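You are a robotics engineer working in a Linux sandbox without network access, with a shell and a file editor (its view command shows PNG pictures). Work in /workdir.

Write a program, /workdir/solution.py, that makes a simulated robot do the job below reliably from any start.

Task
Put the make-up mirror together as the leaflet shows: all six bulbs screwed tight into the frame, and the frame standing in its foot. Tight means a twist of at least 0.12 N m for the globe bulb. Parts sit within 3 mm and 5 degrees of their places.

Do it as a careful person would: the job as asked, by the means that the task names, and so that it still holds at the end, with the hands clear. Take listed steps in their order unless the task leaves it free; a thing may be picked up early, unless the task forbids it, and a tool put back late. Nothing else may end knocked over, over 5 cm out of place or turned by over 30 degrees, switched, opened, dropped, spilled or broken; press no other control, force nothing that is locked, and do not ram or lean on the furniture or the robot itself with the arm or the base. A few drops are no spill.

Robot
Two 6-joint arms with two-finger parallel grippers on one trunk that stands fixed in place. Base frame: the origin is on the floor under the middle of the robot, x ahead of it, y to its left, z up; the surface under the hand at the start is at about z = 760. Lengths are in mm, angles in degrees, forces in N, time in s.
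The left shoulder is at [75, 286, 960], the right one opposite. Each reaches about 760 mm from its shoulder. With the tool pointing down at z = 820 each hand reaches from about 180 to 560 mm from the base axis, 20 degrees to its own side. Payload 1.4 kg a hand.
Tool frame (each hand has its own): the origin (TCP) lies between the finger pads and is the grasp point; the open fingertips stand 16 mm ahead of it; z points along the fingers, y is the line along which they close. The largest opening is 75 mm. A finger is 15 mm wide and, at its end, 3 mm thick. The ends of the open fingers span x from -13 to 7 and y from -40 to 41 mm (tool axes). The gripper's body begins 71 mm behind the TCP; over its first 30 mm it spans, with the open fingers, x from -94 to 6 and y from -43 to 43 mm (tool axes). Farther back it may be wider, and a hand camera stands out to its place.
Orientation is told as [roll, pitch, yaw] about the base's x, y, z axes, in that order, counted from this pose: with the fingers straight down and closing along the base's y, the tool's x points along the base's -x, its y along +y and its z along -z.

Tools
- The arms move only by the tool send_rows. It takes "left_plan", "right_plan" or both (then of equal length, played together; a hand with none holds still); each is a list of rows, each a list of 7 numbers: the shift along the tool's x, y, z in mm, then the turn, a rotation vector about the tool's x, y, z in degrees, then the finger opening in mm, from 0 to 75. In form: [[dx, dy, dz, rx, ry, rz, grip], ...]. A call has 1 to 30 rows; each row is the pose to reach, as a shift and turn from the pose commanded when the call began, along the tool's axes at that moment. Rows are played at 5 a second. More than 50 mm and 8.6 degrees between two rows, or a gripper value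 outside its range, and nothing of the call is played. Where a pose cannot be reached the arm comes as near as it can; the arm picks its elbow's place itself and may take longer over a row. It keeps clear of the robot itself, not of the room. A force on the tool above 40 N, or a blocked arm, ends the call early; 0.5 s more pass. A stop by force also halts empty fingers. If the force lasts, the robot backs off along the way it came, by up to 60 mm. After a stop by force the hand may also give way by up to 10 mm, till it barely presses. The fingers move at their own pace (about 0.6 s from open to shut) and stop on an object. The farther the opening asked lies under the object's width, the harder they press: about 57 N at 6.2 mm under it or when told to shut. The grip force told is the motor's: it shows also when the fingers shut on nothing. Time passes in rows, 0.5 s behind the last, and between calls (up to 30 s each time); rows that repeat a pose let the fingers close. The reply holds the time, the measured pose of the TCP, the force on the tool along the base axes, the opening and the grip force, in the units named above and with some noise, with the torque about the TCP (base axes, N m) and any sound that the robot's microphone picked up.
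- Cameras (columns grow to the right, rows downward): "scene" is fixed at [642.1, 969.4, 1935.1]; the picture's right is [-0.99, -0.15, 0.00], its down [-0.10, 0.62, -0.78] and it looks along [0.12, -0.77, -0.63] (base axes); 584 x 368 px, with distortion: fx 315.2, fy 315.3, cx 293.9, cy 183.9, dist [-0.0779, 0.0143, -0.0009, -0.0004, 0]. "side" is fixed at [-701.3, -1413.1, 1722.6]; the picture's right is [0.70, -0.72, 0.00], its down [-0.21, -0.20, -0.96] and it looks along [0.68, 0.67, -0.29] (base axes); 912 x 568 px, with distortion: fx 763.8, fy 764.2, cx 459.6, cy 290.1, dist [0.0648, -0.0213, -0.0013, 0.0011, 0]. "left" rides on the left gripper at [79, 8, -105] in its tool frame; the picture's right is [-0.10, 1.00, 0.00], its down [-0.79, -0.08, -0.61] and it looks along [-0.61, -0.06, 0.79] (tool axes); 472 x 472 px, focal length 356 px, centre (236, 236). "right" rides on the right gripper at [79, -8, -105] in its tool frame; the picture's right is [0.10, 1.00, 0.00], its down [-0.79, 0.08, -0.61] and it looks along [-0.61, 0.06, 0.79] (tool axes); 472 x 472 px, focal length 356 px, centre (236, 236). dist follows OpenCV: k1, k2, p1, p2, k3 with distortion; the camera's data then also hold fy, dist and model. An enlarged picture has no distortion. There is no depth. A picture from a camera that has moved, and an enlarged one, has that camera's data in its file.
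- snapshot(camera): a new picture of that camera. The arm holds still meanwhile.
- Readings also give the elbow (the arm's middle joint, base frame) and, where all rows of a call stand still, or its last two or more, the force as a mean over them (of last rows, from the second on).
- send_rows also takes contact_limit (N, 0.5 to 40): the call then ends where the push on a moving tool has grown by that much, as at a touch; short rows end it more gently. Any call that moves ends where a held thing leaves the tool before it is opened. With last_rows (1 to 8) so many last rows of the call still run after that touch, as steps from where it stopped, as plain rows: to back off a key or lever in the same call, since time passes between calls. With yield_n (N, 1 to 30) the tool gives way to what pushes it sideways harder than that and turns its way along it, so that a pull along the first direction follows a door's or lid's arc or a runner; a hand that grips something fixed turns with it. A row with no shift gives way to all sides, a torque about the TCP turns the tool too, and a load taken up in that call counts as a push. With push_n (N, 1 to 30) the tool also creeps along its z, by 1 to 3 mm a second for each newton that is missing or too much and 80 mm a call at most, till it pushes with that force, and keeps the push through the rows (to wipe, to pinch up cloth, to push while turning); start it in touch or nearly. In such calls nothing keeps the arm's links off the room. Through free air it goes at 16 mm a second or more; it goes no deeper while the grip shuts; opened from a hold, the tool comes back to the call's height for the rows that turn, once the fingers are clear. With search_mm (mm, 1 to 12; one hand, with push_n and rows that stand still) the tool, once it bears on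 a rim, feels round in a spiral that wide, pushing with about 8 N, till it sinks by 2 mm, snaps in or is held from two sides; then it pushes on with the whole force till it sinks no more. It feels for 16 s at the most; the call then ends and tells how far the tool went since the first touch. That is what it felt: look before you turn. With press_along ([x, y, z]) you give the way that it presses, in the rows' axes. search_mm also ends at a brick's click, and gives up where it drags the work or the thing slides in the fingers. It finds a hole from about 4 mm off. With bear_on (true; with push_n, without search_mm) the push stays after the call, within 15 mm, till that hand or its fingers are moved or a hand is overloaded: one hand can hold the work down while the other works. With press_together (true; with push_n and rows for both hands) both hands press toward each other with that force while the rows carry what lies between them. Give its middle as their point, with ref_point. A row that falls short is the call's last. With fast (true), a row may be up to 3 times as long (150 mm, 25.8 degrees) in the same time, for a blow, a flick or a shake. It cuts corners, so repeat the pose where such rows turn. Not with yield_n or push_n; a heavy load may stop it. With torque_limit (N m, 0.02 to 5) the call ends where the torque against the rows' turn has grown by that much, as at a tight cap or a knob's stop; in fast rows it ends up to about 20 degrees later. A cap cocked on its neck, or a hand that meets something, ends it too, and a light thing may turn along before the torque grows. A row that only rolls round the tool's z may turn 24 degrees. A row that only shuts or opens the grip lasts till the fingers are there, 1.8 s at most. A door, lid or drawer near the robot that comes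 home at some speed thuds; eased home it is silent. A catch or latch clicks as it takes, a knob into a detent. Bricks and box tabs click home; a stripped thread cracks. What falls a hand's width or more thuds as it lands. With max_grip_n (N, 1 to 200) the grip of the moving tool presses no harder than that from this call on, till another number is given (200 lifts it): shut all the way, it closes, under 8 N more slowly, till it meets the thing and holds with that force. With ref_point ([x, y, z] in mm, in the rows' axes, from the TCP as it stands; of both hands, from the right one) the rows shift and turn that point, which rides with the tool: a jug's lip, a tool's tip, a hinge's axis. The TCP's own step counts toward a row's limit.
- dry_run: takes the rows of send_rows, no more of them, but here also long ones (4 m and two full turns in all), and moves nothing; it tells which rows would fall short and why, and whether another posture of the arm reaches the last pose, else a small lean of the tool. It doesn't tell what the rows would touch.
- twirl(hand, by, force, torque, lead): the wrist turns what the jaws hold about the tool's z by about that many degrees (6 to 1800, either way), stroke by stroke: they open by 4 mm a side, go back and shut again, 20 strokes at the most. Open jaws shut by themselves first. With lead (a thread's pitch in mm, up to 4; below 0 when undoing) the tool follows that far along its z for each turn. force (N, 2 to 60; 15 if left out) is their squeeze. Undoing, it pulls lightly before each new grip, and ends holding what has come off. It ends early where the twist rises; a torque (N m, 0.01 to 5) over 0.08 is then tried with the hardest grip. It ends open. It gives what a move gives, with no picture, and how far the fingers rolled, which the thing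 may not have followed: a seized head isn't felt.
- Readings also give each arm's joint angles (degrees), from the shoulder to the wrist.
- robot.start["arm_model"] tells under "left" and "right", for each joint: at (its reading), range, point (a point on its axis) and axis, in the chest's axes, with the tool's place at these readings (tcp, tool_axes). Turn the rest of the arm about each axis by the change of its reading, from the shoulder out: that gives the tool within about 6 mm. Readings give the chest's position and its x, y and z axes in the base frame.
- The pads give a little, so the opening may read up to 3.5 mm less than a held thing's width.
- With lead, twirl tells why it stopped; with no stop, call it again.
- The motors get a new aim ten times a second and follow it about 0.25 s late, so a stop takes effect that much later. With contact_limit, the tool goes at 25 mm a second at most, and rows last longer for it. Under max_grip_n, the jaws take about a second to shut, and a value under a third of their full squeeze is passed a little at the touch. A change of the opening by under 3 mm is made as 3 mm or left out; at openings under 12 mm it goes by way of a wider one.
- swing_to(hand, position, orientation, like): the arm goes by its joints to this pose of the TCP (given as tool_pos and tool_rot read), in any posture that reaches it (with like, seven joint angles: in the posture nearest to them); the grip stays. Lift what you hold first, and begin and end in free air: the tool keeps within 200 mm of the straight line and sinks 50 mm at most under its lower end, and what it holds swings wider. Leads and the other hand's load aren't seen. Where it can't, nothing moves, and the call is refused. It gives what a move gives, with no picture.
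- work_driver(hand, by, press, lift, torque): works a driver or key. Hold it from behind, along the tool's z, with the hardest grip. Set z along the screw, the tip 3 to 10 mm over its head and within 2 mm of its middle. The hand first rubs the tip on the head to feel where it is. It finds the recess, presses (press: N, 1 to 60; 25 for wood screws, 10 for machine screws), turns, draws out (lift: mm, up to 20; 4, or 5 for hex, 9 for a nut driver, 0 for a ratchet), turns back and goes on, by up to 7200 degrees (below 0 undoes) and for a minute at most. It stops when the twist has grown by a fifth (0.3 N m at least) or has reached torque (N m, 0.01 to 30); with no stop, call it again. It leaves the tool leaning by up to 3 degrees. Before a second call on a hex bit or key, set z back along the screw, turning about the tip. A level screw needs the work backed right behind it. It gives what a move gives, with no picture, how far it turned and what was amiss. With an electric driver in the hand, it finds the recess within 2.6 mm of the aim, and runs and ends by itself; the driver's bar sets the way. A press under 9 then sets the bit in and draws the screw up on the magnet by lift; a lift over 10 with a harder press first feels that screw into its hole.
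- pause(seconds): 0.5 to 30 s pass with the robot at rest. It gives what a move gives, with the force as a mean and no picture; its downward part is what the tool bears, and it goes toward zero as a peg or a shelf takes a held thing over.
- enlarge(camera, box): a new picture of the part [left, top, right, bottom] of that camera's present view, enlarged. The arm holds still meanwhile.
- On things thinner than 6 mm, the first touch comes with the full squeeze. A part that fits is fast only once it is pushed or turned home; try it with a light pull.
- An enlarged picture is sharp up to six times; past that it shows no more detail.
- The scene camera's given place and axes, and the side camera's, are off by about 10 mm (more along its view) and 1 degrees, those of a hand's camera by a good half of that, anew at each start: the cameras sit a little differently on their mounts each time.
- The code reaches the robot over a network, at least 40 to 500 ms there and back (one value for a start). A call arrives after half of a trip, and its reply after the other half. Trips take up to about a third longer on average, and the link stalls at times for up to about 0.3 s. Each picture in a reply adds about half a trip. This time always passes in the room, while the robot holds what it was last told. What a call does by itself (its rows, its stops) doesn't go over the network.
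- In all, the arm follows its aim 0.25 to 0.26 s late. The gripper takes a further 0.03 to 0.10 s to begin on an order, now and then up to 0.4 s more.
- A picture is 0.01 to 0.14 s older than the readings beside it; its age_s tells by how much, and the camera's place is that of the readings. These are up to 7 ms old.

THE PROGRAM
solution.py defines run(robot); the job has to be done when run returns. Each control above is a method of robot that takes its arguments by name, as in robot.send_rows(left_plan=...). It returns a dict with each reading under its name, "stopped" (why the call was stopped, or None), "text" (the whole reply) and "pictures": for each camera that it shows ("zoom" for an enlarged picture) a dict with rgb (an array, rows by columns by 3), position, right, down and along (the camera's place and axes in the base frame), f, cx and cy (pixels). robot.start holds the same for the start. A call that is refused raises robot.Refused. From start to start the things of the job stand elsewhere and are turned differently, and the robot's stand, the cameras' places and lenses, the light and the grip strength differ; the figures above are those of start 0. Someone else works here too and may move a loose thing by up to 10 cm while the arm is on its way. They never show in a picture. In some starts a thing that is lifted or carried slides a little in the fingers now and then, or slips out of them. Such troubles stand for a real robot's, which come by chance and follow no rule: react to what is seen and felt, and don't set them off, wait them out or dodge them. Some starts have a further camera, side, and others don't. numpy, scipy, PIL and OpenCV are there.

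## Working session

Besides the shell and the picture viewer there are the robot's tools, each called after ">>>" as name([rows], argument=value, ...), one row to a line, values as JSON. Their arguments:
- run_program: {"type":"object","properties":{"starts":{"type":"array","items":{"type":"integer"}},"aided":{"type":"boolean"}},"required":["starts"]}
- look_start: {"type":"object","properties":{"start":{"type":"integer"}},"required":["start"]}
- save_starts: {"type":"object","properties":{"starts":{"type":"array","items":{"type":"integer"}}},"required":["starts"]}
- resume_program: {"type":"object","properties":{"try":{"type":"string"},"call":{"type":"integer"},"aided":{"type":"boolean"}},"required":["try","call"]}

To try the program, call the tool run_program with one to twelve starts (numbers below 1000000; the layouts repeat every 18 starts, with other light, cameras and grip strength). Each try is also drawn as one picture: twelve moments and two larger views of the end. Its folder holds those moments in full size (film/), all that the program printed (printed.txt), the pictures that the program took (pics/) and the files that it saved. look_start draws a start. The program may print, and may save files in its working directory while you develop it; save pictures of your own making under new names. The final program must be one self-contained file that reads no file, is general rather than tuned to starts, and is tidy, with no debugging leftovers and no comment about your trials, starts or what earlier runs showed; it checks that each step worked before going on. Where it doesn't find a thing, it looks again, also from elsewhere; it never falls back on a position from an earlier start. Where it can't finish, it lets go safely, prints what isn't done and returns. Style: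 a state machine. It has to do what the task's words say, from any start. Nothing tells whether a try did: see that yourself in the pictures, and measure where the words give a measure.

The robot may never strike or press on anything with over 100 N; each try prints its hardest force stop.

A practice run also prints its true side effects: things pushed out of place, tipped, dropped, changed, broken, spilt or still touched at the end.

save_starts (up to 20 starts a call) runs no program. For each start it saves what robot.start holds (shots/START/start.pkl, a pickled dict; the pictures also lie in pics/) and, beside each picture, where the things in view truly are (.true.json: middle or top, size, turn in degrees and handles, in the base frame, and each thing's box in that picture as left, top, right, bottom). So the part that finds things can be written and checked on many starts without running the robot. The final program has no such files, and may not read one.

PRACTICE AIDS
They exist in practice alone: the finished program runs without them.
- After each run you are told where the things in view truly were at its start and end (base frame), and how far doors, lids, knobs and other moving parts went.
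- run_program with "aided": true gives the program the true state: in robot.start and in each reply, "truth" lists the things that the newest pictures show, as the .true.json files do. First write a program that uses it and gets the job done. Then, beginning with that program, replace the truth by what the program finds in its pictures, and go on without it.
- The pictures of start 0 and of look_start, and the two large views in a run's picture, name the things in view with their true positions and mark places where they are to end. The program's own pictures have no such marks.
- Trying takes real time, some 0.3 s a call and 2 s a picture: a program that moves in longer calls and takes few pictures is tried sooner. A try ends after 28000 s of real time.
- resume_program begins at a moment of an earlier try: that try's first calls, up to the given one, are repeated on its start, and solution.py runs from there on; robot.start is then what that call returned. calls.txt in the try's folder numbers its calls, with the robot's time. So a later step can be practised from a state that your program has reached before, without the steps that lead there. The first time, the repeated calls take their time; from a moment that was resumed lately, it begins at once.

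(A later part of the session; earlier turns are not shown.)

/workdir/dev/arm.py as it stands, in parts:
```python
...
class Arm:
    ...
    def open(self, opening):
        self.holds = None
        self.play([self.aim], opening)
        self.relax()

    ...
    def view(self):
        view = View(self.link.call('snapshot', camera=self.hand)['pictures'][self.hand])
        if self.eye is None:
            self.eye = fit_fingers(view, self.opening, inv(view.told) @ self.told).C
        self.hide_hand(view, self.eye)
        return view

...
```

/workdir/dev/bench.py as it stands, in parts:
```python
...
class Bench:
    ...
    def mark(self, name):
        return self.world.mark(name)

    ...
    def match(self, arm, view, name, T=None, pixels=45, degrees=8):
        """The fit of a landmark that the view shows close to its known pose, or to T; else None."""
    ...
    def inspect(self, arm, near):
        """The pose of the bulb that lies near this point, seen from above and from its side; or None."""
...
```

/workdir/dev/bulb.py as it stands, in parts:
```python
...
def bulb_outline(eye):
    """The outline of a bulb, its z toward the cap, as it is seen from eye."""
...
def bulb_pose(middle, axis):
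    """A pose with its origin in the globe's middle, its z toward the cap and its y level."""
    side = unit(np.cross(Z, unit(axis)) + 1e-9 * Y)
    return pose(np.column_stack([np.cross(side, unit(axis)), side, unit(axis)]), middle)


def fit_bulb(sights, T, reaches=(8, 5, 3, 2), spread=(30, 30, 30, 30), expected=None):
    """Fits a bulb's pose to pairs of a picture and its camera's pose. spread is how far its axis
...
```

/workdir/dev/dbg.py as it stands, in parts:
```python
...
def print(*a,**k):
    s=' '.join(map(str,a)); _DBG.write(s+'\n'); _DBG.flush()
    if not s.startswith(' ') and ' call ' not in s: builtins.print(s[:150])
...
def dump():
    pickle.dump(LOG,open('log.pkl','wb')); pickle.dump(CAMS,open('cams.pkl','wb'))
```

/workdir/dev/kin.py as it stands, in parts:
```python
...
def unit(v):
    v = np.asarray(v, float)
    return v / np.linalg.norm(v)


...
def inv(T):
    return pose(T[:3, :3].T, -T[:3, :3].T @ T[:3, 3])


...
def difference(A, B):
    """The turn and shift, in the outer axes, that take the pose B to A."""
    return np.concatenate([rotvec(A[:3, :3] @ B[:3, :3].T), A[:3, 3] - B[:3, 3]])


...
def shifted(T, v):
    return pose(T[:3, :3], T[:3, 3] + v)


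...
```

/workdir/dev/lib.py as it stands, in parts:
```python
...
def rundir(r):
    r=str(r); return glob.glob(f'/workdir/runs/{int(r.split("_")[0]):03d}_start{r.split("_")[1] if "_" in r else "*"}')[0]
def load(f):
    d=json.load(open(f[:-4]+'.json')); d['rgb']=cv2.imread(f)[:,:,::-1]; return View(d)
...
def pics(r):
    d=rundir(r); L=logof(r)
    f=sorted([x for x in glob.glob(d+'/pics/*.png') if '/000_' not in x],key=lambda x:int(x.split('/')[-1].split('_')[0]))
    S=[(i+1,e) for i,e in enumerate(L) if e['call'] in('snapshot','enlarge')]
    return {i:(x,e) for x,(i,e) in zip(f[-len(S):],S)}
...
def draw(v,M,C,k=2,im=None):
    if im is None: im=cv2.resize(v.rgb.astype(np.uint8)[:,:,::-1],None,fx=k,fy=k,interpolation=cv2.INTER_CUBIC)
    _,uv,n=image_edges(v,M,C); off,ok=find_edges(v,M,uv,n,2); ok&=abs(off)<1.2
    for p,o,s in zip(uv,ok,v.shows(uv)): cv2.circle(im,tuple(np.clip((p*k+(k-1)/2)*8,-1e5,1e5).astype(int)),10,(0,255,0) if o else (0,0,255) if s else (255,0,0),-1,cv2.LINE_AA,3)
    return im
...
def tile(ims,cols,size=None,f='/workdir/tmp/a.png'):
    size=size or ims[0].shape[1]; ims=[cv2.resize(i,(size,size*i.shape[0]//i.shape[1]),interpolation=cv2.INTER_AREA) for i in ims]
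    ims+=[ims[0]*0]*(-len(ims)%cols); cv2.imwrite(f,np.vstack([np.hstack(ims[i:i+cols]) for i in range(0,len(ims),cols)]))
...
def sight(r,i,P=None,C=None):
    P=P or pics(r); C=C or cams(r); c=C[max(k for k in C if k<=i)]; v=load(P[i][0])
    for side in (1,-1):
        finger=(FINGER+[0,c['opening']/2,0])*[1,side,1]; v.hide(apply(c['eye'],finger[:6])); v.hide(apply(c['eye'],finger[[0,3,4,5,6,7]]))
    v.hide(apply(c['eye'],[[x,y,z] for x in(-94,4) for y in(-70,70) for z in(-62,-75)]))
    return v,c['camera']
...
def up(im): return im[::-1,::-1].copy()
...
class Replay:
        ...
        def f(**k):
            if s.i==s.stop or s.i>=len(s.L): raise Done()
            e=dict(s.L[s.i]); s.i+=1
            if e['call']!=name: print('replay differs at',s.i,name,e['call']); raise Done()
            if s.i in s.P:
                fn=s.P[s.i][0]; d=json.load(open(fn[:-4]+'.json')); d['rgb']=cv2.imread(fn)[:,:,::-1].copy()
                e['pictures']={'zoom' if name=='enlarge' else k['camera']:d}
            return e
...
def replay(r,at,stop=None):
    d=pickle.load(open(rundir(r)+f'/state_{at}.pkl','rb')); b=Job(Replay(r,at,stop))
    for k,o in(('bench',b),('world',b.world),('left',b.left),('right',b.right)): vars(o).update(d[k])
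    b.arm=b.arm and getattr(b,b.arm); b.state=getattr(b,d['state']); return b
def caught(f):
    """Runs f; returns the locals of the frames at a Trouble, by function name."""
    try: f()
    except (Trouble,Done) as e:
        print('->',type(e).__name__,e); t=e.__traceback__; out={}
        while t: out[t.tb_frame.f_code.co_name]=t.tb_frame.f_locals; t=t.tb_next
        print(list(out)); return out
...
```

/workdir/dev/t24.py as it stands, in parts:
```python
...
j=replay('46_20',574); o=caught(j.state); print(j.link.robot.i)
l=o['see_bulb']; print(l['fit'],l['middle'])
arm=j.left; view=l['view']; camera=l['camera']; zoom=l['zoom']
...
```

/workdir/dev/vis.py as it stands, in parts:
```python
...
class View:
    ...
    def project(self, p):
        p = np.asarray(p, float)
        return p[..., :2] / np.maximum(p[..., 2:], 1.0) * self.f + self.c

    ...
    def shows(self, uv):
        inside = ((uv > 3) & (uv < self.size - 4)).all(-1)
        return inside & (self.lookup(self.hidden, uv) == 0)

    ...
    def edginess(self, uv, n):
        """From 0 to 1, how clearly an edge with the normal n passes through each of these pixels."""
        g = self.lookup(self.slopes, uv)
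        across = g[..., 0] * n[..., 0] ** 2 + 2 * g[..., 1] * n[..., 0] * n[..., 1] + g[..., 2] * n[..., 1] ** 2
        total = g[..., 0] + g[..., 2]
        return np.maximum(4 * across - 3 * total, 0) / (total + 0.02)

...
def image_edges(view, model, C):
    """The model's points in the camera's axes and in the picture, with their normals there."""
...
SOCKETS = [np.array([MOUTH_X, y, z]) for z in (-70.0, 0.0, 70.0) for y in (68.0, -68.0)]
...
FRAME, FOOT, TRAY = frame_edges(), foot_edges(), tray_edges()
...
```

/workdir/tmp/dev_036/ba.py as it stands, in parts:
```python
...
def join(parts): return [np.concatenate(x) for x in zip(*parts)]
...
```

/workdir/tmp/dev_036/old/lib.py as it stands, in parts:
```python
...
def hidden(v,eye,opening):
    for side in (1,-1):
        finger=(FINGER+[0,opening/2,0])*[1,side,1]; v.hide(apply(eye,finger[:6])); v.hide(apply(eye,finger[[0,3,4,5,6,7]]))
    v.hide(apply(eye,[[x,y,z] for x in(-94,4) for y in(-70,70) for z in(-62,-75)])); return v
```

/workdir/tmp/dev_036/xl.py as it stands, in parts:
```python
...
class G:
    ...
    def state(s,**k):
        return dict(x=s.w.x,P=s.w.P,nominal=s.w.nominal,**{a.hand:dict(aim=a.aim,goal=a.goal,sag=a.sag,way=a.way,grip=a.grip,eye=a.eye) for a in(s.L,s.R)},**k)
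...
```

View /workdir/tmp/a.png

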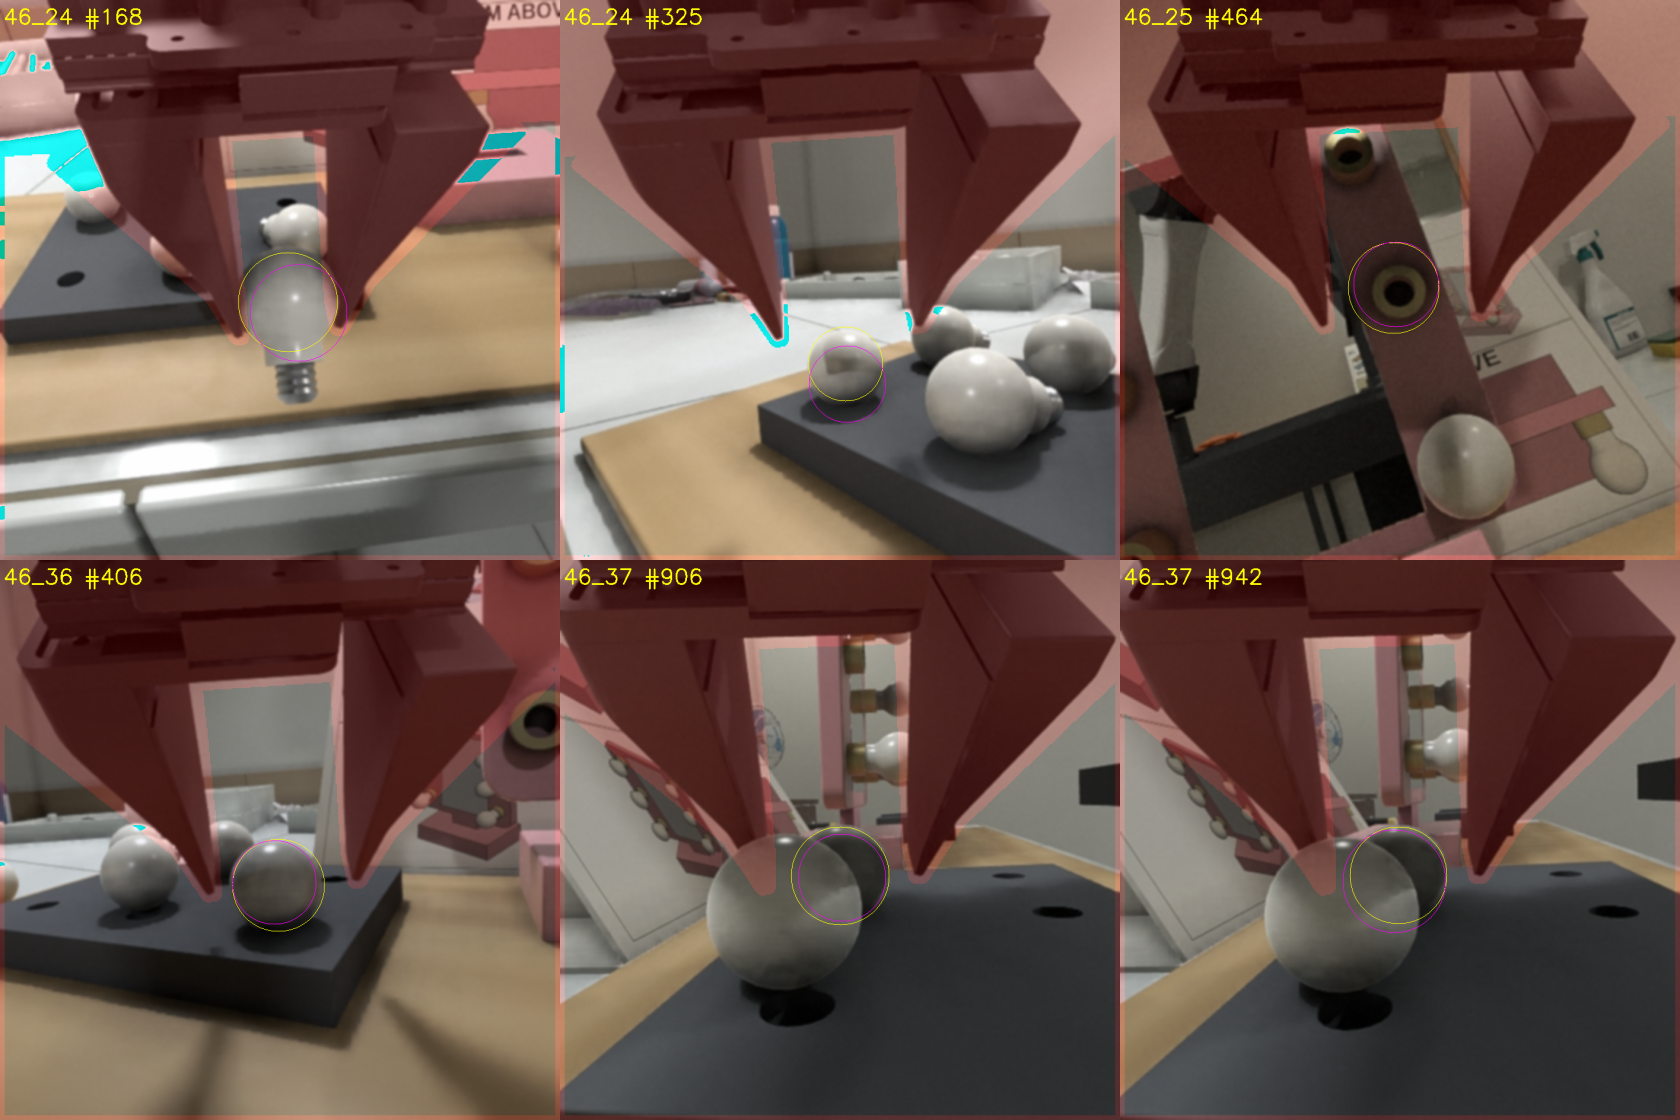

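```bash
cd /workdir/runs; awk '/^stand_frame/{p=1} p' 046_start25/dbg.txt | grep -v -e tongue | cut -c1-150 | awk '/depth/{printf "%s ",$3; next} {print}' | head -120
```

```text
stand_frame call 219 t 502.5 cpu 99
  #253 standing [ 0.16 -1.23  0.81 -4.19 -0.21  0.47]
fetch call 253 t 558.6 cpu 102
  obs #257 left tray share 0.97 n 77 d 4.1 off [-0.54 -1.06 -0.16  2.74  2.37 -1.44] res [ 1.16  0.43 -1.16]
  #257 left again (-38,232,33 -40/-14) (-35,228,33 -41/-14)
  #265 picked [-1.4   0.02  5.88] meant [-3. -0.  7.] open 32.5 z [ 0.56 -0.49 -0.67] axis [-0.47 -0.    0.88]
start_bulb call 265 t 584.2 cpu 104
  #267 watch 1 [ 66.32 -15.92] 334 (-70, 15)
  #272 shift [ 0.1  -1.09  1.51]
  #276 bulb [-46.68   0.86  -1.6 ] tip [-0.5  -2.46] hold [-0.67 -0.33  4.46] slant 25.3 side 0.4
  #281 bulb [-37.48   1.67  -0.89] tip [ 1.66 -0.82] hold [-0.56 -0.23  4.29] slant 25.3 side 0.4
  #286 bulb [-39.61  -1.05   0.16] tip [-1.01  0.13] hold [-0.58 -0.38  4.38] slant 25.3 side 0.4
  #286 lined up, error [-0.72 -0.67  0.21]
  #290 bulb [-29.53  -0.18  -0.32] tip [-0.52  0.43] hold [-0.23 -0.3   4.03] slant 25.3 side 0.4
screw call 294 t 628.5 cpu 108
28.7 26.8 24.8 24.2 23.5 22.9 22.4 22.3   #420 twists [0.2  0.15 0.22 0.16 0.1  0.13 0.24 0.25 0.2  0.34 0.33 0.48]
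fetch call 420 t 855.0 cpu 114
  #425 left again (-38,297,32 -11/-14) (-34,296,32 -12/-16)
  #435 picked [-6.77 -0.05  7.1 ] meant [-3. -0.  7.] open 32.1 z [ 0.66 -0.14 -0.74] axis [-0.53 -0.    0.85]
start_bulb call 435 t 888.4 cpu 116
  #437 watch 3 [ 65.8 -16.3] 333 (-70, 15)
  #442 shift [ 0.45 -1.09  1.21]
  #446 bulb [-47.09  -0.3   -1.15] tip [-3.14 -0.34] hold [-6.67  0.01  6.66] slant 28.0 side -2.7
  #451 bulb [-37.26   1.55  -0.66] tip [ 1.5  -0.58] hold [-6.44  0.03  6.69] slant 28.0 side -2.7
  #455 bulb [-38.47   0.23  -0.47] tip [ 0.05 -0.35] hold [-6.63  0.07  6.7 ] slant 28.0 side -2.7
  #455 lined up, error [-1.78 -2.07  0.82]
  #459 bulb [-29.7   -0.75   0.11] tip [-1.13  1.48] hold [-7.17 -0.15  7.14] slant 28.0 side -2.7
  # 462 send_rows  heard: thud
screw call 463 t 931.9 cpu 121
screw: the bulb is not where it should be
recover call 464 t 931.9 cpu 121
survey call 469 t 939.0 cpu 121
  #477 standing [ 0.07 -1.19  0.73 -5.37  0.75  1.59]
  obs #524 left foot share 0.82 n 54 d 4.2 off [ 7.59  6.06  5.68 -2.12  1.32  0.42] res [-2.94  1.51  0.02]
survey: the left camera gets no view of [534. -70. 790.]
recover call 530 t 1096.2 cpu 148
survey call 534 t 1101.1 cpu 148
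  #541 standing [-0.17 -1.3   0.27 -4.79  0.67  1.29]
  #599 scan (-34,165,32 -9/-14) (35,296,32 -12/-16) (33,231,32 -10/-15) (33,165,32 -4/-16) (-61,-116,16 -108/-19)
move_bulb call 599 t 1264.9 cpu 180
  #603 left again (-61,-116,16 -108/-19) (-61,-117,17 -109/-18)
  #613 picked [-9.06 -0.52  7.33] meant [-2.  0.  7.] open 32.1 z [-0.07 -0.25 -0.97] axis [-0.84 -0.06  0.54]
  #624 left again (-35,230,33 -10/-16) (-36,231,33 -5/-15)
  #624 put (-35,230,33 -10/-16) tilt 16
fetch call 624 t 1322.4 cpu 187
  obs #628 left tray share 0.93 n 100 d 5.3 REJECTED off [-0.84 -0.79 -0.28  0.68  3.14 -2.03] res [ 0.68  3.14 -2.03]
  #628 left again (-36,231,33 -5/-15) (-36,230,33 -6/-15)
  #636 picked [-2.92 -0.19  6.03] meant [-3. -0.  7.] open 32.0 z [ 0.63 -0.06 -0.78] axis [-0.59 -0.    0.81]
start_bulb call 636 t 1348.1 cpu 189
  #638 watch 3 [ 65.52 -16.3 ] 334 (-70, 15)
  #643 shift [ 0.82 -1.62  1.24]
  #647 bulb [-48.49   1.06  -1.62] tip [-0.52 -1.79] hold [-2.19 -0.27  4.35] slant 33.6 side -0.7
  #654 bulb [-36.96   1.99  -0.79] tip [ 1.89 -0.67] hold [-2.06 -0.18  4.32] slant 33.6 side -0.7
  #659 bulb [-39.56  -0.72   0.63] tip [-0.89  0.83] hold [-2.22 -0.29  4.62] slant 33.6 side -0.7
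  #659 lined up, error [-1.22 -1.72  1.  ]
  #663 bulb [-31.4   -0.72  -0.43] tip [-0.77  1.28] hold [-2.56 -0.07  4.69] slant 33.6 side -0.7
  #667 bulb [-28.9    0.48  -0.61] tip [0.04 0.47] hold [-1.93 -0.05  4.13] slant 33.6 side -0.7
screw call 671 t 1404.1 cpu 195
28.6 26.5 24.8 24.1 23.5 22.7 22.4 22.3   #790 twists [0.18 0.17 0.18 0.11 0.19 0.2  0.17 0.11 0.22 0.34 0.35 0.43]
fetch call 790 t 1615.3 cpu 202
  #795 left again (-34,165,32 -9/-14) (-34,166,33 -10/-15)
  #803 picked [-0.05 -0.26  5.92] meant [-3. -0.  7.] open 32.1 z [ 0.67 -0.11 -0.73] axis [-0.53 -0.    0.85]
start_bulb call 803 t 1647.0 cpu 206
  #805 watch 5 [ 65.08 -16.13] 334 (-70, 15)
  #810 shift [ 0.86 -1.38  1.18]
  #814 bulb [-47.32   0.88   1.24] tip [-0.61  0.92] hold [-0.9  -0.47  6.75] slant 29.4 side -0.5
  #818 bulb [-37.09   2.32  -0.15] tip [ 2.36 -0.18] hold [-0.66 -0.63  6.8 ] slant 29.4 side -0.5
  #822 bulb [-39.34  -0.02  -0.14] tip [-0.03 -0.15] hold [-0.22 -0.56  6.3 ] slant 29.4 side -0.5
  #822 lined up, error [-1.56 -1.66 -0.21]
  #826 bulb [-30.55   0.22  -0.88] tip [-0.19  0.63] hold [-0.53 -0.36  6.69] slant 29.4 side -0.5
  #830 bulb [-30.05   0.44  -0.49] tip [-0.04  1.14] hold [-0.68 -0.24  6.76] slant 29.4 side -0.5
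screw call 834 t 1696.2 cpu 212
inf inf 27.9 25.9 inf 23.8 23.8 24.9 inf 24.7 inf 25.4 24.9 screw: the bulb does not get tight
recover call 1096 t 2178.0 cpu 222
survey call 1101 t 2184.5 cpu 222
  #1109 standing [-0.09 -2.25  0.47 -6.95  1.04  1.28]
  obs #1119 left tray share 0.60 n 61 d 9.1 REJECTED off [  0.3    3.11   0.3    9.99   2.15 -15.49] res [  9.99   2.15 -15.49]
  #1137 scan (35,228,34 -10/-15) (37,295,32 -13/-16) (34,165,33 -4/-16)
screw call 1137 t 2265.2 cpu 234
  #1139 watch 5 [ 65.61 -16.08] 336 (-70, 15)
23.1 24.4 24.8 23.8 23.8 24.8   # 1206 send_rows STOP stopped in row 17 (left hand): the held thing left the tool; the commanded pose is now the measured one
screw: stopped in row 17 (left hand): the held thing left the tool; the commanded pose is now the measured one
recover call 1206 t 2388.9 cpu 238
survey call 1211 t 2395.7 cpu 238
  #1219 standing [-0.17 -2.22  0.24 -6.86  1.46  1.33]
  #1235 scan (36,228,33 -11/-16) (37,295,32 -13/-15) (34,163,31 -1/-14)
screw call 1235 t 2452.3 cpu 246
  #1237 watch 5 [ 65.44 -16.11] 337 (-70, 15)
23.0 23.9 23.7 23.6 inf 25.1 24.7 25.3 23.7 24.6 22.6   #1370 twists [0.17 0.19 0.2  0.14 0.15 0.2  0.21 0.17 0.19 0.31 0.21 0.24 0.29 0.33 0.25 0.3  0.27 0.39 0.36 0.45 0.48 0.41 0.46 0.47 0.47 0.48 0.49
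 0.42 0.49 0.51 0.45 0.49 0.53]
fetch call 1370 t 2689.5 cpu 253
  obs #1373 left foot share 0.95 n 56 d 4.0 off [ 0.6  -0.57  0.63 -1.73  3.58  5.28] res [-0.88  2.36  3.78]
  #1375 left again (34,163,31 -1/-14) (34,165,33 -4/-16)
  #1383 picked [-1.37 -0.32  6.97] meant [-3. -0.  7.] open 32.2 z [ 0.77 -0.05 -0.64] axis [-0.41 -0.    0.91]
start_bulb call 1383 t 2719.7 cpu 255
  #1385 watch 0 [ 75.61 -15.4 ] 338 (-30, 40)
  #1390 shift [ 1.33 -2.95  0.6 ]
  #1394 bulb [-46.88  -0.19  -0.22] tip [-0.05 -0.07] hold [-0.5  -0.01  6.48] slant 24.0 side -0.0
  #1399 bulb [-38.77   1.01  -0.65] tip [ 0.99 -0.39] hold [-0.7   0.07  6.57] slant 24.0 side -0.0
  #1399 lined up, error [-0.72 -0.54 -0.27]
  #1403 bulb [-29.5   -0.75  -0.19] tip [-0.08  1.41] hold [-0.74 -0.4   6.29] slant 24.0 side -0.0
screw call 1407 t 2756.4 cpu 259
28.7 27.1 25.4 23.8 23.5 23.0 22.5 22.2 22.4 22.2   #1574 twists [0.18 0.19 0.13 0.16 0.14 0.14 0.09 0.13 0.15 0.13 0.1  0.22 0.26 0.25 0.35 0.5 ]
fetch call 1574 t 3043.3 cpu 266
  #1579 left again (36,228,33 -11/-16) (34,231,33 -10/-17)
  #1589 picked [-1.95 -0.24  5.19] meant [-3. -0.  7.] open 32.1 z [ 0.7  -0.12 -0.7 ] axis [-0.47 -0.    0.88]
start_bulb call 1589 t 3076.0 cpu 269
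  #1591 watch 2 [ 74.62 -23.65] 332 (-45, 40)
  #1596 shift [ 1.   -1.97 -0.04]
  #1600 bulb [-47.66  -1.63   1.98] tip [-2.39  1.94] hold [-1.26  0.15  5.18] slant 26.7 side -0.5
  #1607 bulb [-38.09   0.73   1.53] tip [0.91 1.72] hold [-1.21 -0.22  3.99] slant 26.7 side -0.5
  #1611 bulb [-38.98   0.66   0.43] tip [0.67 0.44] hold [-0.84  0.2   3.87] slant 26.7 side -0.5
  #1611 lined up, error [-1.53 -1.5  -0.09]
  #1615 bulb [-33.42  -2.52  -4.03] tip [-2.6  -2.28] hold [-0.63 -0.04  3.55] slant 26.7 side -0.5
  #1619 bulb [-29.85  -0.42  -0.04] tip [-0.46  0.74] hold [-0.51 -0.42  3.86] slant 26.7 side -0.5
screw call 1623 t 3128.8 cpu 274
29.2   # 1643 send_rows  left hand out of reach, approached as far as the arm can: row 14 (row 14: the arm would meet the other arm; short by 0.0 mm and 3.
screw: the left arm fell short
recover call 1644 t 3165.2 cpu 275
survey call 1649 t 3171.8 cpu 275
```

```bash
cd /workdir/runs; cat > ../dev/lg.sh <<'E'
#!/bin/bash
# lg.sh RUN_START from to : condensed log between calls
d=$(ls -d /workdir/runs/$(printf %03d ${1%_*})_start${1#*_}); awk -v a=${2:-0} -v b=${3:-99999} '/ call [0-9]+ t/{c=$3} c>=a&&c<=b' $d/dbg.txt | grep -v '  obs ' | sed 's/ hold \[[^]]*\]//' | cut -c1-${4:-170} | awk '/depth/{printf "%s ",$3; next} {print}'
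E
chmod +x ../dev/lg.sh; cd ../dev; ./lg.sh 46_25 1623 1630 400 | head -3; ./lg.sh 46_25 1649; for s in 23 36 37; do echo == $s; grep -h -e twists -e 'heard' -e short ../runs/046_start$s/dbg.txt | cut -c1-200; grep -B9 -e '^start_bulb:' ../runs/046_start$s/dbg.txt | cut -c1-150 | sed 's/ hold \[[^]]*\]//'; done
```

```text
screw call 1623 t 3128.8 cpu 274
29.2   # 1643 send_rows  left hand out of reach, approached as far as the arm can: row 14 (row 14: the arm would meet the other arm; short by 0.0 mm and 3.0 degrees)
screw: the left arm fell short
survey call 1649 t 3171.8 cpu 275
  #1657 standing [ 0.01 -2.1   0.31 -6.07  0.6   0.93]
  #1665 scan (35,295,32 -14/-15)
screw call 1665 t 3205.4 cpu 280
  #1667 watch 2 [ 75.45 -16.05] 338 (-45, 25)
27.6 25.9 24.2 23.8 23.2 22.7   #1772 twists [-0.    0.15  0.1   0.1   0.1   0.2   0.13  0.13  0.06  0.09  0.39]
fetch call 1772 t 3392.8 cpu 285
  #1777 left again (35,295,32 -14/-15) (36,296,32 -13/-16)
  #1785 picked [ 0.43 -0.23  3.53] meant [-3. -0.  7.] open 31.9 z [ 0.7  -0.17 -0.69] axis [-0.47 -0.    0.88]
start_bulb call 1785 t 3422.2 cpu 287
  #1787 watch 4 [65.12 -8.09] 337 (-65, 20)
  #1792 shift [ 0.05 -1.25  1.19]
  #1796 bulb [-48.66   0.11  -3.05] tip [-0.98 -3.46] slant 26.0 side -0.2
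  #1802 bulb [-37.99   0.19   0.79] tip [0.19 1.02] slant 26.0 side -0.2
  #1802 lined up, error [-1.5  -1.13  0.17]
  #1806 bulb [-29.33  -0.2   -0.37] tip [0.54 1.04] slant 26.0 side -0.2
screw call 1810 t 3464.0 cpu 291
28.6 26.7 24.7 24.0 23.4 22.8 22.3 22.4   #1937 twists [0.07 0.11 0.14 0.16 0.12 0.15 0.1  0.13 0.15 0.23 0.2  0.35]
check call 1937 t 3691.1 cpu 298
  #1940 standing [-0.01 -2.09  0.23 -6.95  0.66  1.45]
The mirror stands in its foot, with all six bulbs tight.
== 23
  #427 twists [ 0.18  0.18  0.19  0.04  0.18  0.2  -0.03  0.2   0.15  0.34  0.33  0.2   0.39  0.4 ]
  #652 twists [ 0.18  0.15  0.14  0.17  0.15  0.11  0.1  -0.01  0.18  0.2   0.19  0.16  0.23  0.2   0.19  0.17  0.43]
  #959 twists [0.18 0.19 0.08 0.14 0.21 0.14 0.11 0.18 0.16 0.27 0.23 0.24 0.21 0.36 0.34]
  #1125 twists [0.05 0.19 0.2  0.17 0.18 0.16 0.16 0.17 0.18 0.35 0.38 0.39]
  #1303 twists [0.15 0.14 0.17 0.15 0.13 0.14 0.1  0.12 0.11 0.27 0.33 0.41]
  #1474 twists [0.17 0.18 0.11 0.16 0.13 0.13 0.14 0.17 0.16 0.29 0.35 0.43]
  #636 depth 23.3
  #647 depth 22.7
  #652 twists [ 0.18  0.15  0.14  0.17  0.15  0.11  0.1  -0.01  0.18  0.2   0.19  0.16  0.23  0.2   0.19  0.17  0.43]
fetch call 652 t 1332.0 cpu 135
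  obs #657 left tray share 0.81 n 113 d 4.2 off [-0.58 -1.19  0.88  2.59 -1.63 -0.53] res [ 0.96 -1.13 -0.78]
  #657 left again (-30,299,33 -3/-13) (-33,295,33 -5/-16)
  #667 picked [-2.   -0.04  4.44] meant [-3. -0.  7.] open 32.9 z [ 0.72 -0.06 -0.69] axis [-0.47 -0.    0.88]
start_bulb call 667 t 1365.2 cpu 137
  #669 watch 5 [ 66.01 -16.15] 300 (-100, -15)
start_bulb: the frame is not where it was
== 36
  #397 twists [0.19 0.16 0.18 0.19 0.17 0.2  0.18 0.15 0.19 0.27 0.37 0.37]
  #613 twists [0.15 0.19 0.21 0.21 0.18 0.19 0.2  0.17 0.18 0.23 0.35 0.42]
  # 755 send_rows  left hand out of reach, approached as far as the arm can: row 1 (row 1: the arm can't take that pose from this posture; short by 0.0 mm and 4.0 degrees)
  # 767 send_rows  left hand out of reach, approached as far as the arm can: row 1 (row 1: the arm can't take that pose from this posture; short by 0.0 mm and 5.0 degrees)
  #770 twists [0.13 0.12 0.15 0.13 0.14 0.14 0.18 0.15 0.13 0.36 0.44]
  #1171 twists [0.16 0.15 0.17 0.13 0.14 0.16 0.21 0.09 0.13 0.32 0.31 0.43]
  # 1320 send_rows  left hand out of reach, approached as far as the arm can: row 1 (row 1: the arm can't take that pose from this posture; short by 0.0 mm and 4.0 degrees)
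  # 1332 send_rows  left hand out of reach, approached as far as the arm can: row 1 (row 1: the arm can't take that pose from this posture; short by 0.0 mm and 4.0 degrees)
  # 1344 send_rows  left hand out of reach, approached as far as the arm can: row 1 (row 1: the arm can't take that pose from this posture; short by 0.0 mm and 4.0 degrees)
  # 1356 send_rows  left hand out of reach, approached as far as the arm can: row 1 (row 1: the arm can't take that pose from this posture; short by 0.0 mm and 3.0 degrees)
  #1359 twists [0.1  0.15 0.16 0.15 0.15 0.19 0.15 0.14 0.1  0.3  0.31 0.28 0.39]
  # 1531 send_rows  left hand out of reach, approached as far as the arm can: row 1 (row 1: the arm can't take that pose from this posture; short by 0.0 mm and 4.0 degrees)
  #1534 twists [0.15 0.1  0.11 0.12 0.12 0.15 0.11 0.15 0.13 0.35]
  #764 depth 22.6
  # 767 send_rows  left hand out of reach, approached as far as the arm can: row 1 (row 1: the arm can't take that pose from this posture; short by 0.
  #770 twists [0.13 0.12 0.15 0.13 0.14 0.14 0.18 0.15 0.13 0.36 0.44]
fetch call 770 t 1397.8 cpu 158
  #775 left again (-4,390,17 47/-21) (-4,390,17 46/-22)
  #785 picked [-3.48 -0.12  6.86] meant [-3.  0.  7.] open 32.0 z [ 0.45  0.47 -0.76] axis [-0.47  0.    0.88]
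start_bulb call 785 t 1430.5 cpu 160
  #787 watch 0 [ 76.44 -14.68] 352 (-55, 30)
  #792 shift [ 1.89 -2.09  2.22]
start_bulb: the bulb is not to be seen before its socket
--
  #924 bulb [-30.78  -2.12  -0.41] tip [-2.45  1.08] slant 24.9 side -4.2
  #928 bulb [-30.89  -1.96  -0.31] tip [-2.45  1.16] slant 24.9 side -4.2
  #934 bulb [-48.82  -0.84   1.02] tip [-1.61  1.07] slant 23.4 side -4.5
  #939 bulb [-38.25   0.43   0.84] tip [0.59 0.81] slant 23.4 side -4.5
  #939 lined up, error [ 0.17  0.81 -0.1 ]
  #943 bulb [-30.88  -2.2   -0.65] tip [-3.05  1.04] slant 23.4 side -4.5
  #947 bulb [-30.69  -1.95  -0.83] tip [-3.22  1.08] slant 23.4 side -4.5
  #951 bulb [-30.65  -2.03  -0.43] tip [-3.25  0.82] slant 23.4 side -4.5
  #955 bulb [-30.49  -1.71   0.33] tip [-3.03  0.93] slant 23.4 side -4.5
start_bulb: the cap does not go into the socket
== 37
  #446 twists [0.18 0.17 0.18 0.13 0.18 0.19 0.17 0.16 0.2  0.3  0.36 0.39]
  #584 twists [0.15 0.15 0.14 0.18 0.05 0.16 0.18 0.21 0.16 0.41]
  #732 twists [0.17 0.2  0.13 0.19 0.09 0.17 0.16 0.18 0.19 0.25 0.41]
  #897 twists [0.09 0.12 0.15 0.17 0.1  0.11 0.01 0.13 0.2  0.26 0.4 ]
  #1173 twists [0.09 0.14 0.1  0.12 0.12 0.13 0.08 0.14 0.16 0.26 0.32 0.39]
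  #1400 twists [0.15 0.15 0.12 0.06 0.13 0.06 0.16 0.13 0.14 0.13 0.27 0.28 0.22 0.41]
```

```bash
cd /workdir/dev; ./lg.sh 46_36 880 900 | head -24; cat > t26.py <<'E'
from lib import *
def im(r,i):
    P=pics(r); k=min(k for k in P if k>=i); a=up(cv2.imread(P[k][0])); a=cv2.resize(a,(472,472)); cv2.putText(a,f'{r} #{k}',(3,20),0,0.7,(0,255,255),2); return a
L=[a.split(':') for a in sys.argv[3:]]
tile([im(r,int(i)) for r,i in L],int(sys.argv[1]),int(sys.argv[2]))
E
mv t26.py im.py; python3 - <<'E'
from lib import *
for r,at in(('46_23',667),('46_36',785)):
    j=replay(r,at); o=caught(j.state); print(j.link.robot.i)
    if 'see_bulb' in o: print(o['see_bulb']['fit'],o['see_bulb']['middle'])
    if 'confirm' in o: f=o['confirm']['fit']; print(f and (f.share,f.count))
P=pics('46_25'); print([k for k in P if 834<k<1096 and 'zoom' in P[k][0]])
E
python3 im.py 4 400 46_23:671 46_23:673 46_36:794 46_36:796 46_36:937 46_36:939 46_36:953 46_36:955 46_25:843 46_25:897 46_25:1010 46_25:1060
```

```text
-> Trouble the frame is not where it was
['caught', 'start_bulb', 'roll_shift', 'confirm']
674
None
-> Trouble the bulb is not to be seen before its socket
['caught', 'start_bulb', 'line_up', 'see_bulb']
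796
<lib.Fit object at 0x7fb9b6b60a10> None
[843, 870, 894, 921, 948, 976, 987, 998, 1009, 1036, 1047, 1065, 1092]
```

View /workdir/tmp/a.png

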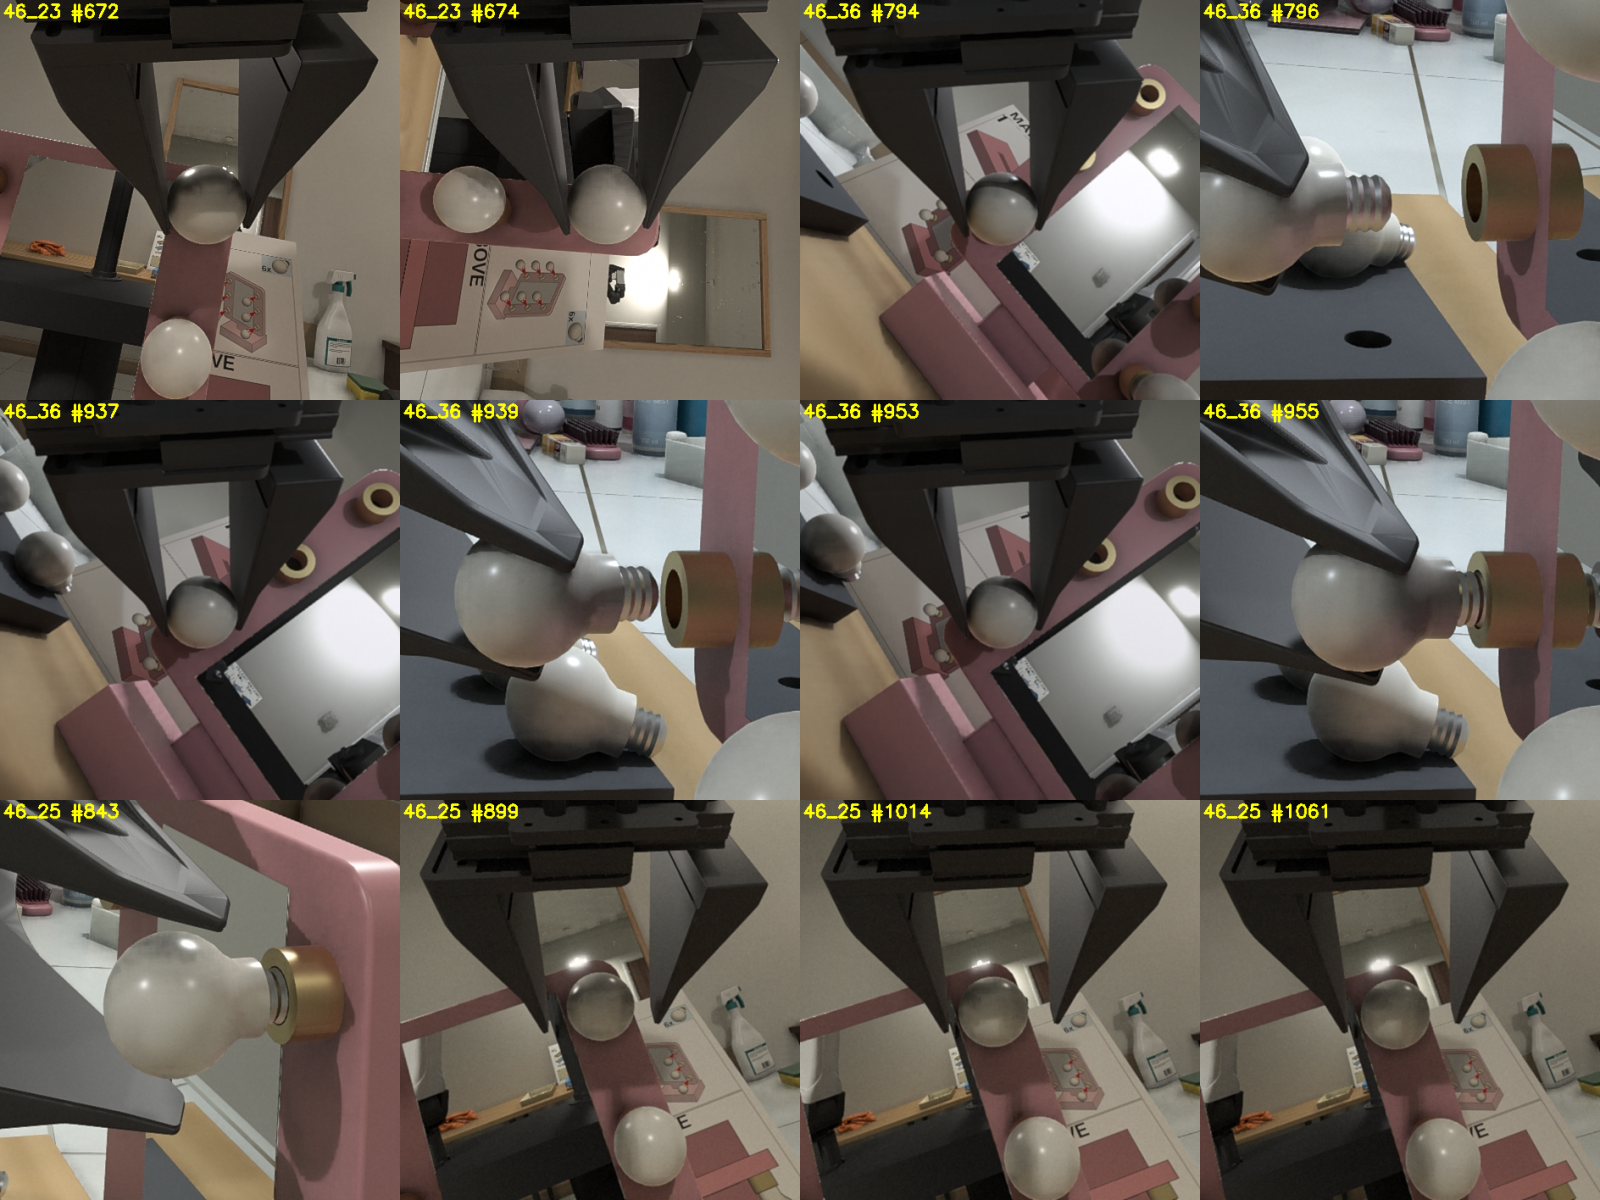

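```bash
cd /workdir/dev; mkdir -p ../tmp/dev_046; cp *.py ../tmp/dev_046/; cat > t27.py <<'E'
from lib import *
import re,inspect
OUT=[]; SIDE=[]
_fg=find_globe
def find_globe(view,near,across,deep):
    r=_fg(view,near,across,deep); st=inspect.currentframe().f_back; names=[]
    while st: names.append(st.f_code.co_name); st=st.f_back
    i=J.link.robot.i; e=dict(run=R,i=i,names=names[:4],near=near,across=across,deep=deep,result=r,file=J.link.robot.P[i][0] if i in J.link.robot.P else None,hidden=np.packbits(view.hidden))
    l=inspect.currentframe().f_back.f_locals
    if names[0] in('depth','see_bulb'):
        e.update(camera=l['camera'],socket=l['socket'],opening=J.left.opening,hand=inv(J.right.camera)@J.left.tool,frame_hand=inv(l['camera'])@inv(J.mark('frame'))@J.left.tool,stroke=len(J.twists[l['socket']]),held=J.left.held)
        if names[0]=='see_bulb': e.update(left_hand=inv(l['camera'])@inv(l['fit'].C)@J.left.eye)
    OUT.append(e); return r
for R in sys.argv[2:]:
    for l in open(rundir(R)+'/dbg.txt'):
        m=re.match(r'(screw|start_bulb) call (\d+)',l)
        if m:
            try:
                J=replay(R,int(m[2])); 
                if J.state.__name__!=m[1]: continue
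                J.state()
            except (Trouble,Done) as e: print(R,m[0],e)
pickle.dump(OUT,open(sys.argv[1],'wb')); print(len(OUT))
E
export OMP_NUM_THREADS=1; (python3 t27.py ../tmp/g1.pkl 46_20 46_23 46_25 & python3 t27.py ../tmp/g2.pkl 46_24 46_36 46_37; wait) 2>&1 | tail -20
```

```text
46_36 start_bulb call 785 the bulb is not to be seen before its socket
46_36 start_bulb call 857 the cap does not go into the socket
0
46_20 start_bulb call 574 the bulb is not to be seen before its socket
46_23 start_bulb call 667 the frame is not where it was
46_25 screw call 463 the bulb is not where it should be
46_25 screw call 834 the bulb does not get tight
46_25 screw call 1137 stopped in row 17 (left hand): the held thing left the tool; the commanded pose is now the measured one
46_25 screw call 1623 the left arm fell short
0
```

```bash
cd /workdir/dev; sed -i 's/^for R in sys.argv\[2:\]:/import lib; lib.find_globe=find_globe\nfor R in sys.argv[2:]:/' t27.py; export OMP_NUM_THREADS=1; (python3 t27.py ../tmp/g1.pkl 46_20 46_23 46_25 & python3 t27.py ../tmp/g2.pkl 46_24 46_36 46_37; wait) 2>&1 | tail -3
cat > t28.py <<'E'
from lib import *
D=pickle.load(open('../tmp/g1.pkl','rb'))+pickle.load(open('../tmp/g2.pkl','rb'))
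def view_of(e):
    v=load(e['file']); v.hidden=np.unpackbits(e['hidden'])[:v.hidden.size].reshape(v.hidden.shape); return v
if __name__=='__main__':
    from collections import Counter
    print(Counter((tuple(e['names'][:2]),e['result'] is None) for e in D))
    e=[e for e in D if e['names'][0]=='depth'][0]; v=view_of(e); print(v.size,v.f,e['near'])
E
python3 t28.py
```

```text
46_25 screw call 1137 stopped in row 17 (left hand): the held thing left the tool; the commanded pose is now the measured one
46_25 screw call 1623 the left arm fell short
768
Counter({(('globe', 'screw'), False): 773, (('depth', 'screw'), False): 233, (('globe', 'check_hold'), False): 224, (('see_bulb', 'line_up'), False): 94, (('see_bulb', 'feel_in'), False): 65, (('depth', 'screw'), True): 6, (('see_bulb', 'feel_in'), True): 1, (('globe', 'screw'), True): 1, (('see_bulb', 'line_up'), True): 1})
[472 472] 1528.1 [  -8.91 -106.08  318.48]
```

```bash
cd /workdir/dev; cat > t29.py <<'E'
from t28 import *
from itertools import groupby
def slopes(v,s):
    image=cv2.GaussianBlur(np.sqrt(v.rgb+8),(0,0),s); du,dv=cv2.Sobel(image,cv2.CV_32F,1,0)/8*s,cv2.Sobel(image,cv2.CV_32F,0,1)/8*s
    v.slopes=np.stack([(du*du).sum(-1),(du*dv).sum(-1),(dv*dv).sum(-1)],-1)
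def search(v,C,along,across):
    """C: bulb pose in camera axes"""
    P,uv,n=image_edges(v,bulb_outline(inv(C)[:3,3]),C)
    up_=unit(np.cross(C[:3,2],C[:3,3]))
    sh=np.array([a*C[:3,2]+b*up_ for a in along for b in across])
    uv=v.project(P+sh[:,None]); shown=v.shows(uv)
    sc=(v.edginess(uv,n)*shown).sum(1)/np.maximum(shown.sum(1),0.6*len(P))
    return sh,sc
def measure(e,s,fit=True):
    v=view_of(e); slopes(v,s); cam=e['camera']; k=e['socket']
    C=inv(cam)@bulb_pose(SOCKETS[k]-30*X,X)
    sh,sc=search(v,C,np.arange(-10,10.1,0.25),np.arange(-1.5,1.6,0.5)); C=shifted(C,sh[sc.argmax()])
    d0=(SOCKETS[k]-(cam@C)[:3,3])[0]
    T=fit_bulb([(v,cam)],cam@C,(3,2,2),(0.5,1,0.3,0.7))[0]
    far=abs((sh-sh[sc.argmax()])@C[:3,2])>1.5
    return d0,(SOCKETS[k]-T[:3,3])[0],sc.max(),sc[far].max()
def old(e):
    if e['result'] is None: return np.inf
    ray=e['camera'][:3,:3]@e['result']; return np.linalg.lstsq(np.column_stack([ray,X]),SOCKETS[e['socket']]-e['camera'][:3,3],rcond=None)[0][1]
if __name__=='__main__':
  E=[e for e in D if e['names'][0]=='depth']; f=lambda a:' '.join('%.1f'%x for x in a)
  for s in(1,2,3):
    R=np.array([measure(e,s) for e in E]); print(s,'score',np.percentile(R[:,2],[0,5,50]),'margin',np.percentile(R[:,2]-R[:,3],[0,5,50]))
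    if s==2:
      for key,g in groupby(zip(E,R),lambda x:(x[0]['run'],x[0]['socket'])):
        g=list(g); o=np.array([old(e) for e,_ in g]); r=np.array([r for _,r in g])
        if abs(o-r[:,1]).max()>0.45: print(key,'\n old',f(o),'\n grid',f(r[:,0]),'\n fit',f(r[:,1]))
E
python3 t29.py
```

```text
1 score [0.28 0.32 0.54] margin [0.01 0.07 0.25]
2 score [0.36 0.4  0.56] margin [0.02 0.06 0.18]
('46_25', 5) 
 old inf inf 27.9 25.9 inf 23.8 23.8 24.9 inf 24.7 inf 25.4 24.9 23.1 24.4 24.8 23.8 23.8 24.8 23.0 23.9 23.7 23.6 inf 25.1 24.7 25.3 23.7 24.6 22.6 
 grid 32.0 30.7 28.2 26.0 25.5 24.2 23.7 25.2 26.0 24.7 24.7 25.7 25.5 23.0 24.5 25.0 23.7 23.8 25.0 23.0 23.7 24.0 23.7 25.0 25.0 25.0 25.5 24.0 24.5 22.7 
 fit 32.1 30.4 28.0 26.0 25.3 24.3 24.4 25.2 25.7 24.8 25.0 25.5 25.2 23.2 24.7 25.2 24.3 24.2 25.1 23.2 24.4 24.2 24.0 25.0 25.2 25.0 25.4 24.0 25.0 22.7
3 score [0.39 0.44 0.55] margin [0.01 0.04 0.12]
```

```bash
cd /workdir/dev; cat > t30.py <<'E'
from t28 import *
E=[e for e in D if e['names'][0]=='depth' and e['run']=='46_25' and e['socket']==5]
ims=[]
for k in(0,7,13):
    e=E[k]; v=view_of(e); ims.append(up(draw(v,FRAME,inv(e['camera'])))); w,_=sight('46_25',e['i']-1); ims.append(up(draw(w,FRAME,inv(e['camera']))))
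for e in E[:16]: print(difference(inv(e['camera']),inv(E[13]['camera'])))
tile(ims[::2]+ims[1::2],3,600)
E
python3 t30.py
```

```text
[-0.54  0.64 -0.49 -5.49 -2.69  9.43]
[-0.43  0.54 -0.25 -6.17 -4.86  8.83]
[-0.41  0.35 -0.28 -6.73 -5.57  7.74]
[-0.36  0.25 -0.27 -7.39 -6.29  7.34]
[-0.31  0.14 -0.26 -7.56 -6.46  6.47]
[-0.34 -0.22 -0.25 -7.72 -5.3   0.87]
[-0.37 -0.2  -0.29 -7.8  -5.52  1.54]
[-0.27  0.08 -0.16 -8.11 -6.8   5.3 ]
[-0.26  0.21 -0.24 -8.25 -7.78  8.91]
[-0.31 -0.   -0.21 -8.21 -6.37  3.02]
[-0.2   0.07 -0.23 -8.26 -6.95  4.57]
[-0.24  0.28 -0.22 -8.45 -7.79  7.5 ]
[-0.23  0.22 -0.2  -8.56 -7.64  6.39]
[0. 0. 0. 0. 0. 0.]
[-0.4   0.32  0.21 -0.26 -3.12  7.51]
[-0.21  0.39  0.34 -0.44 -5.1   9.69]
```

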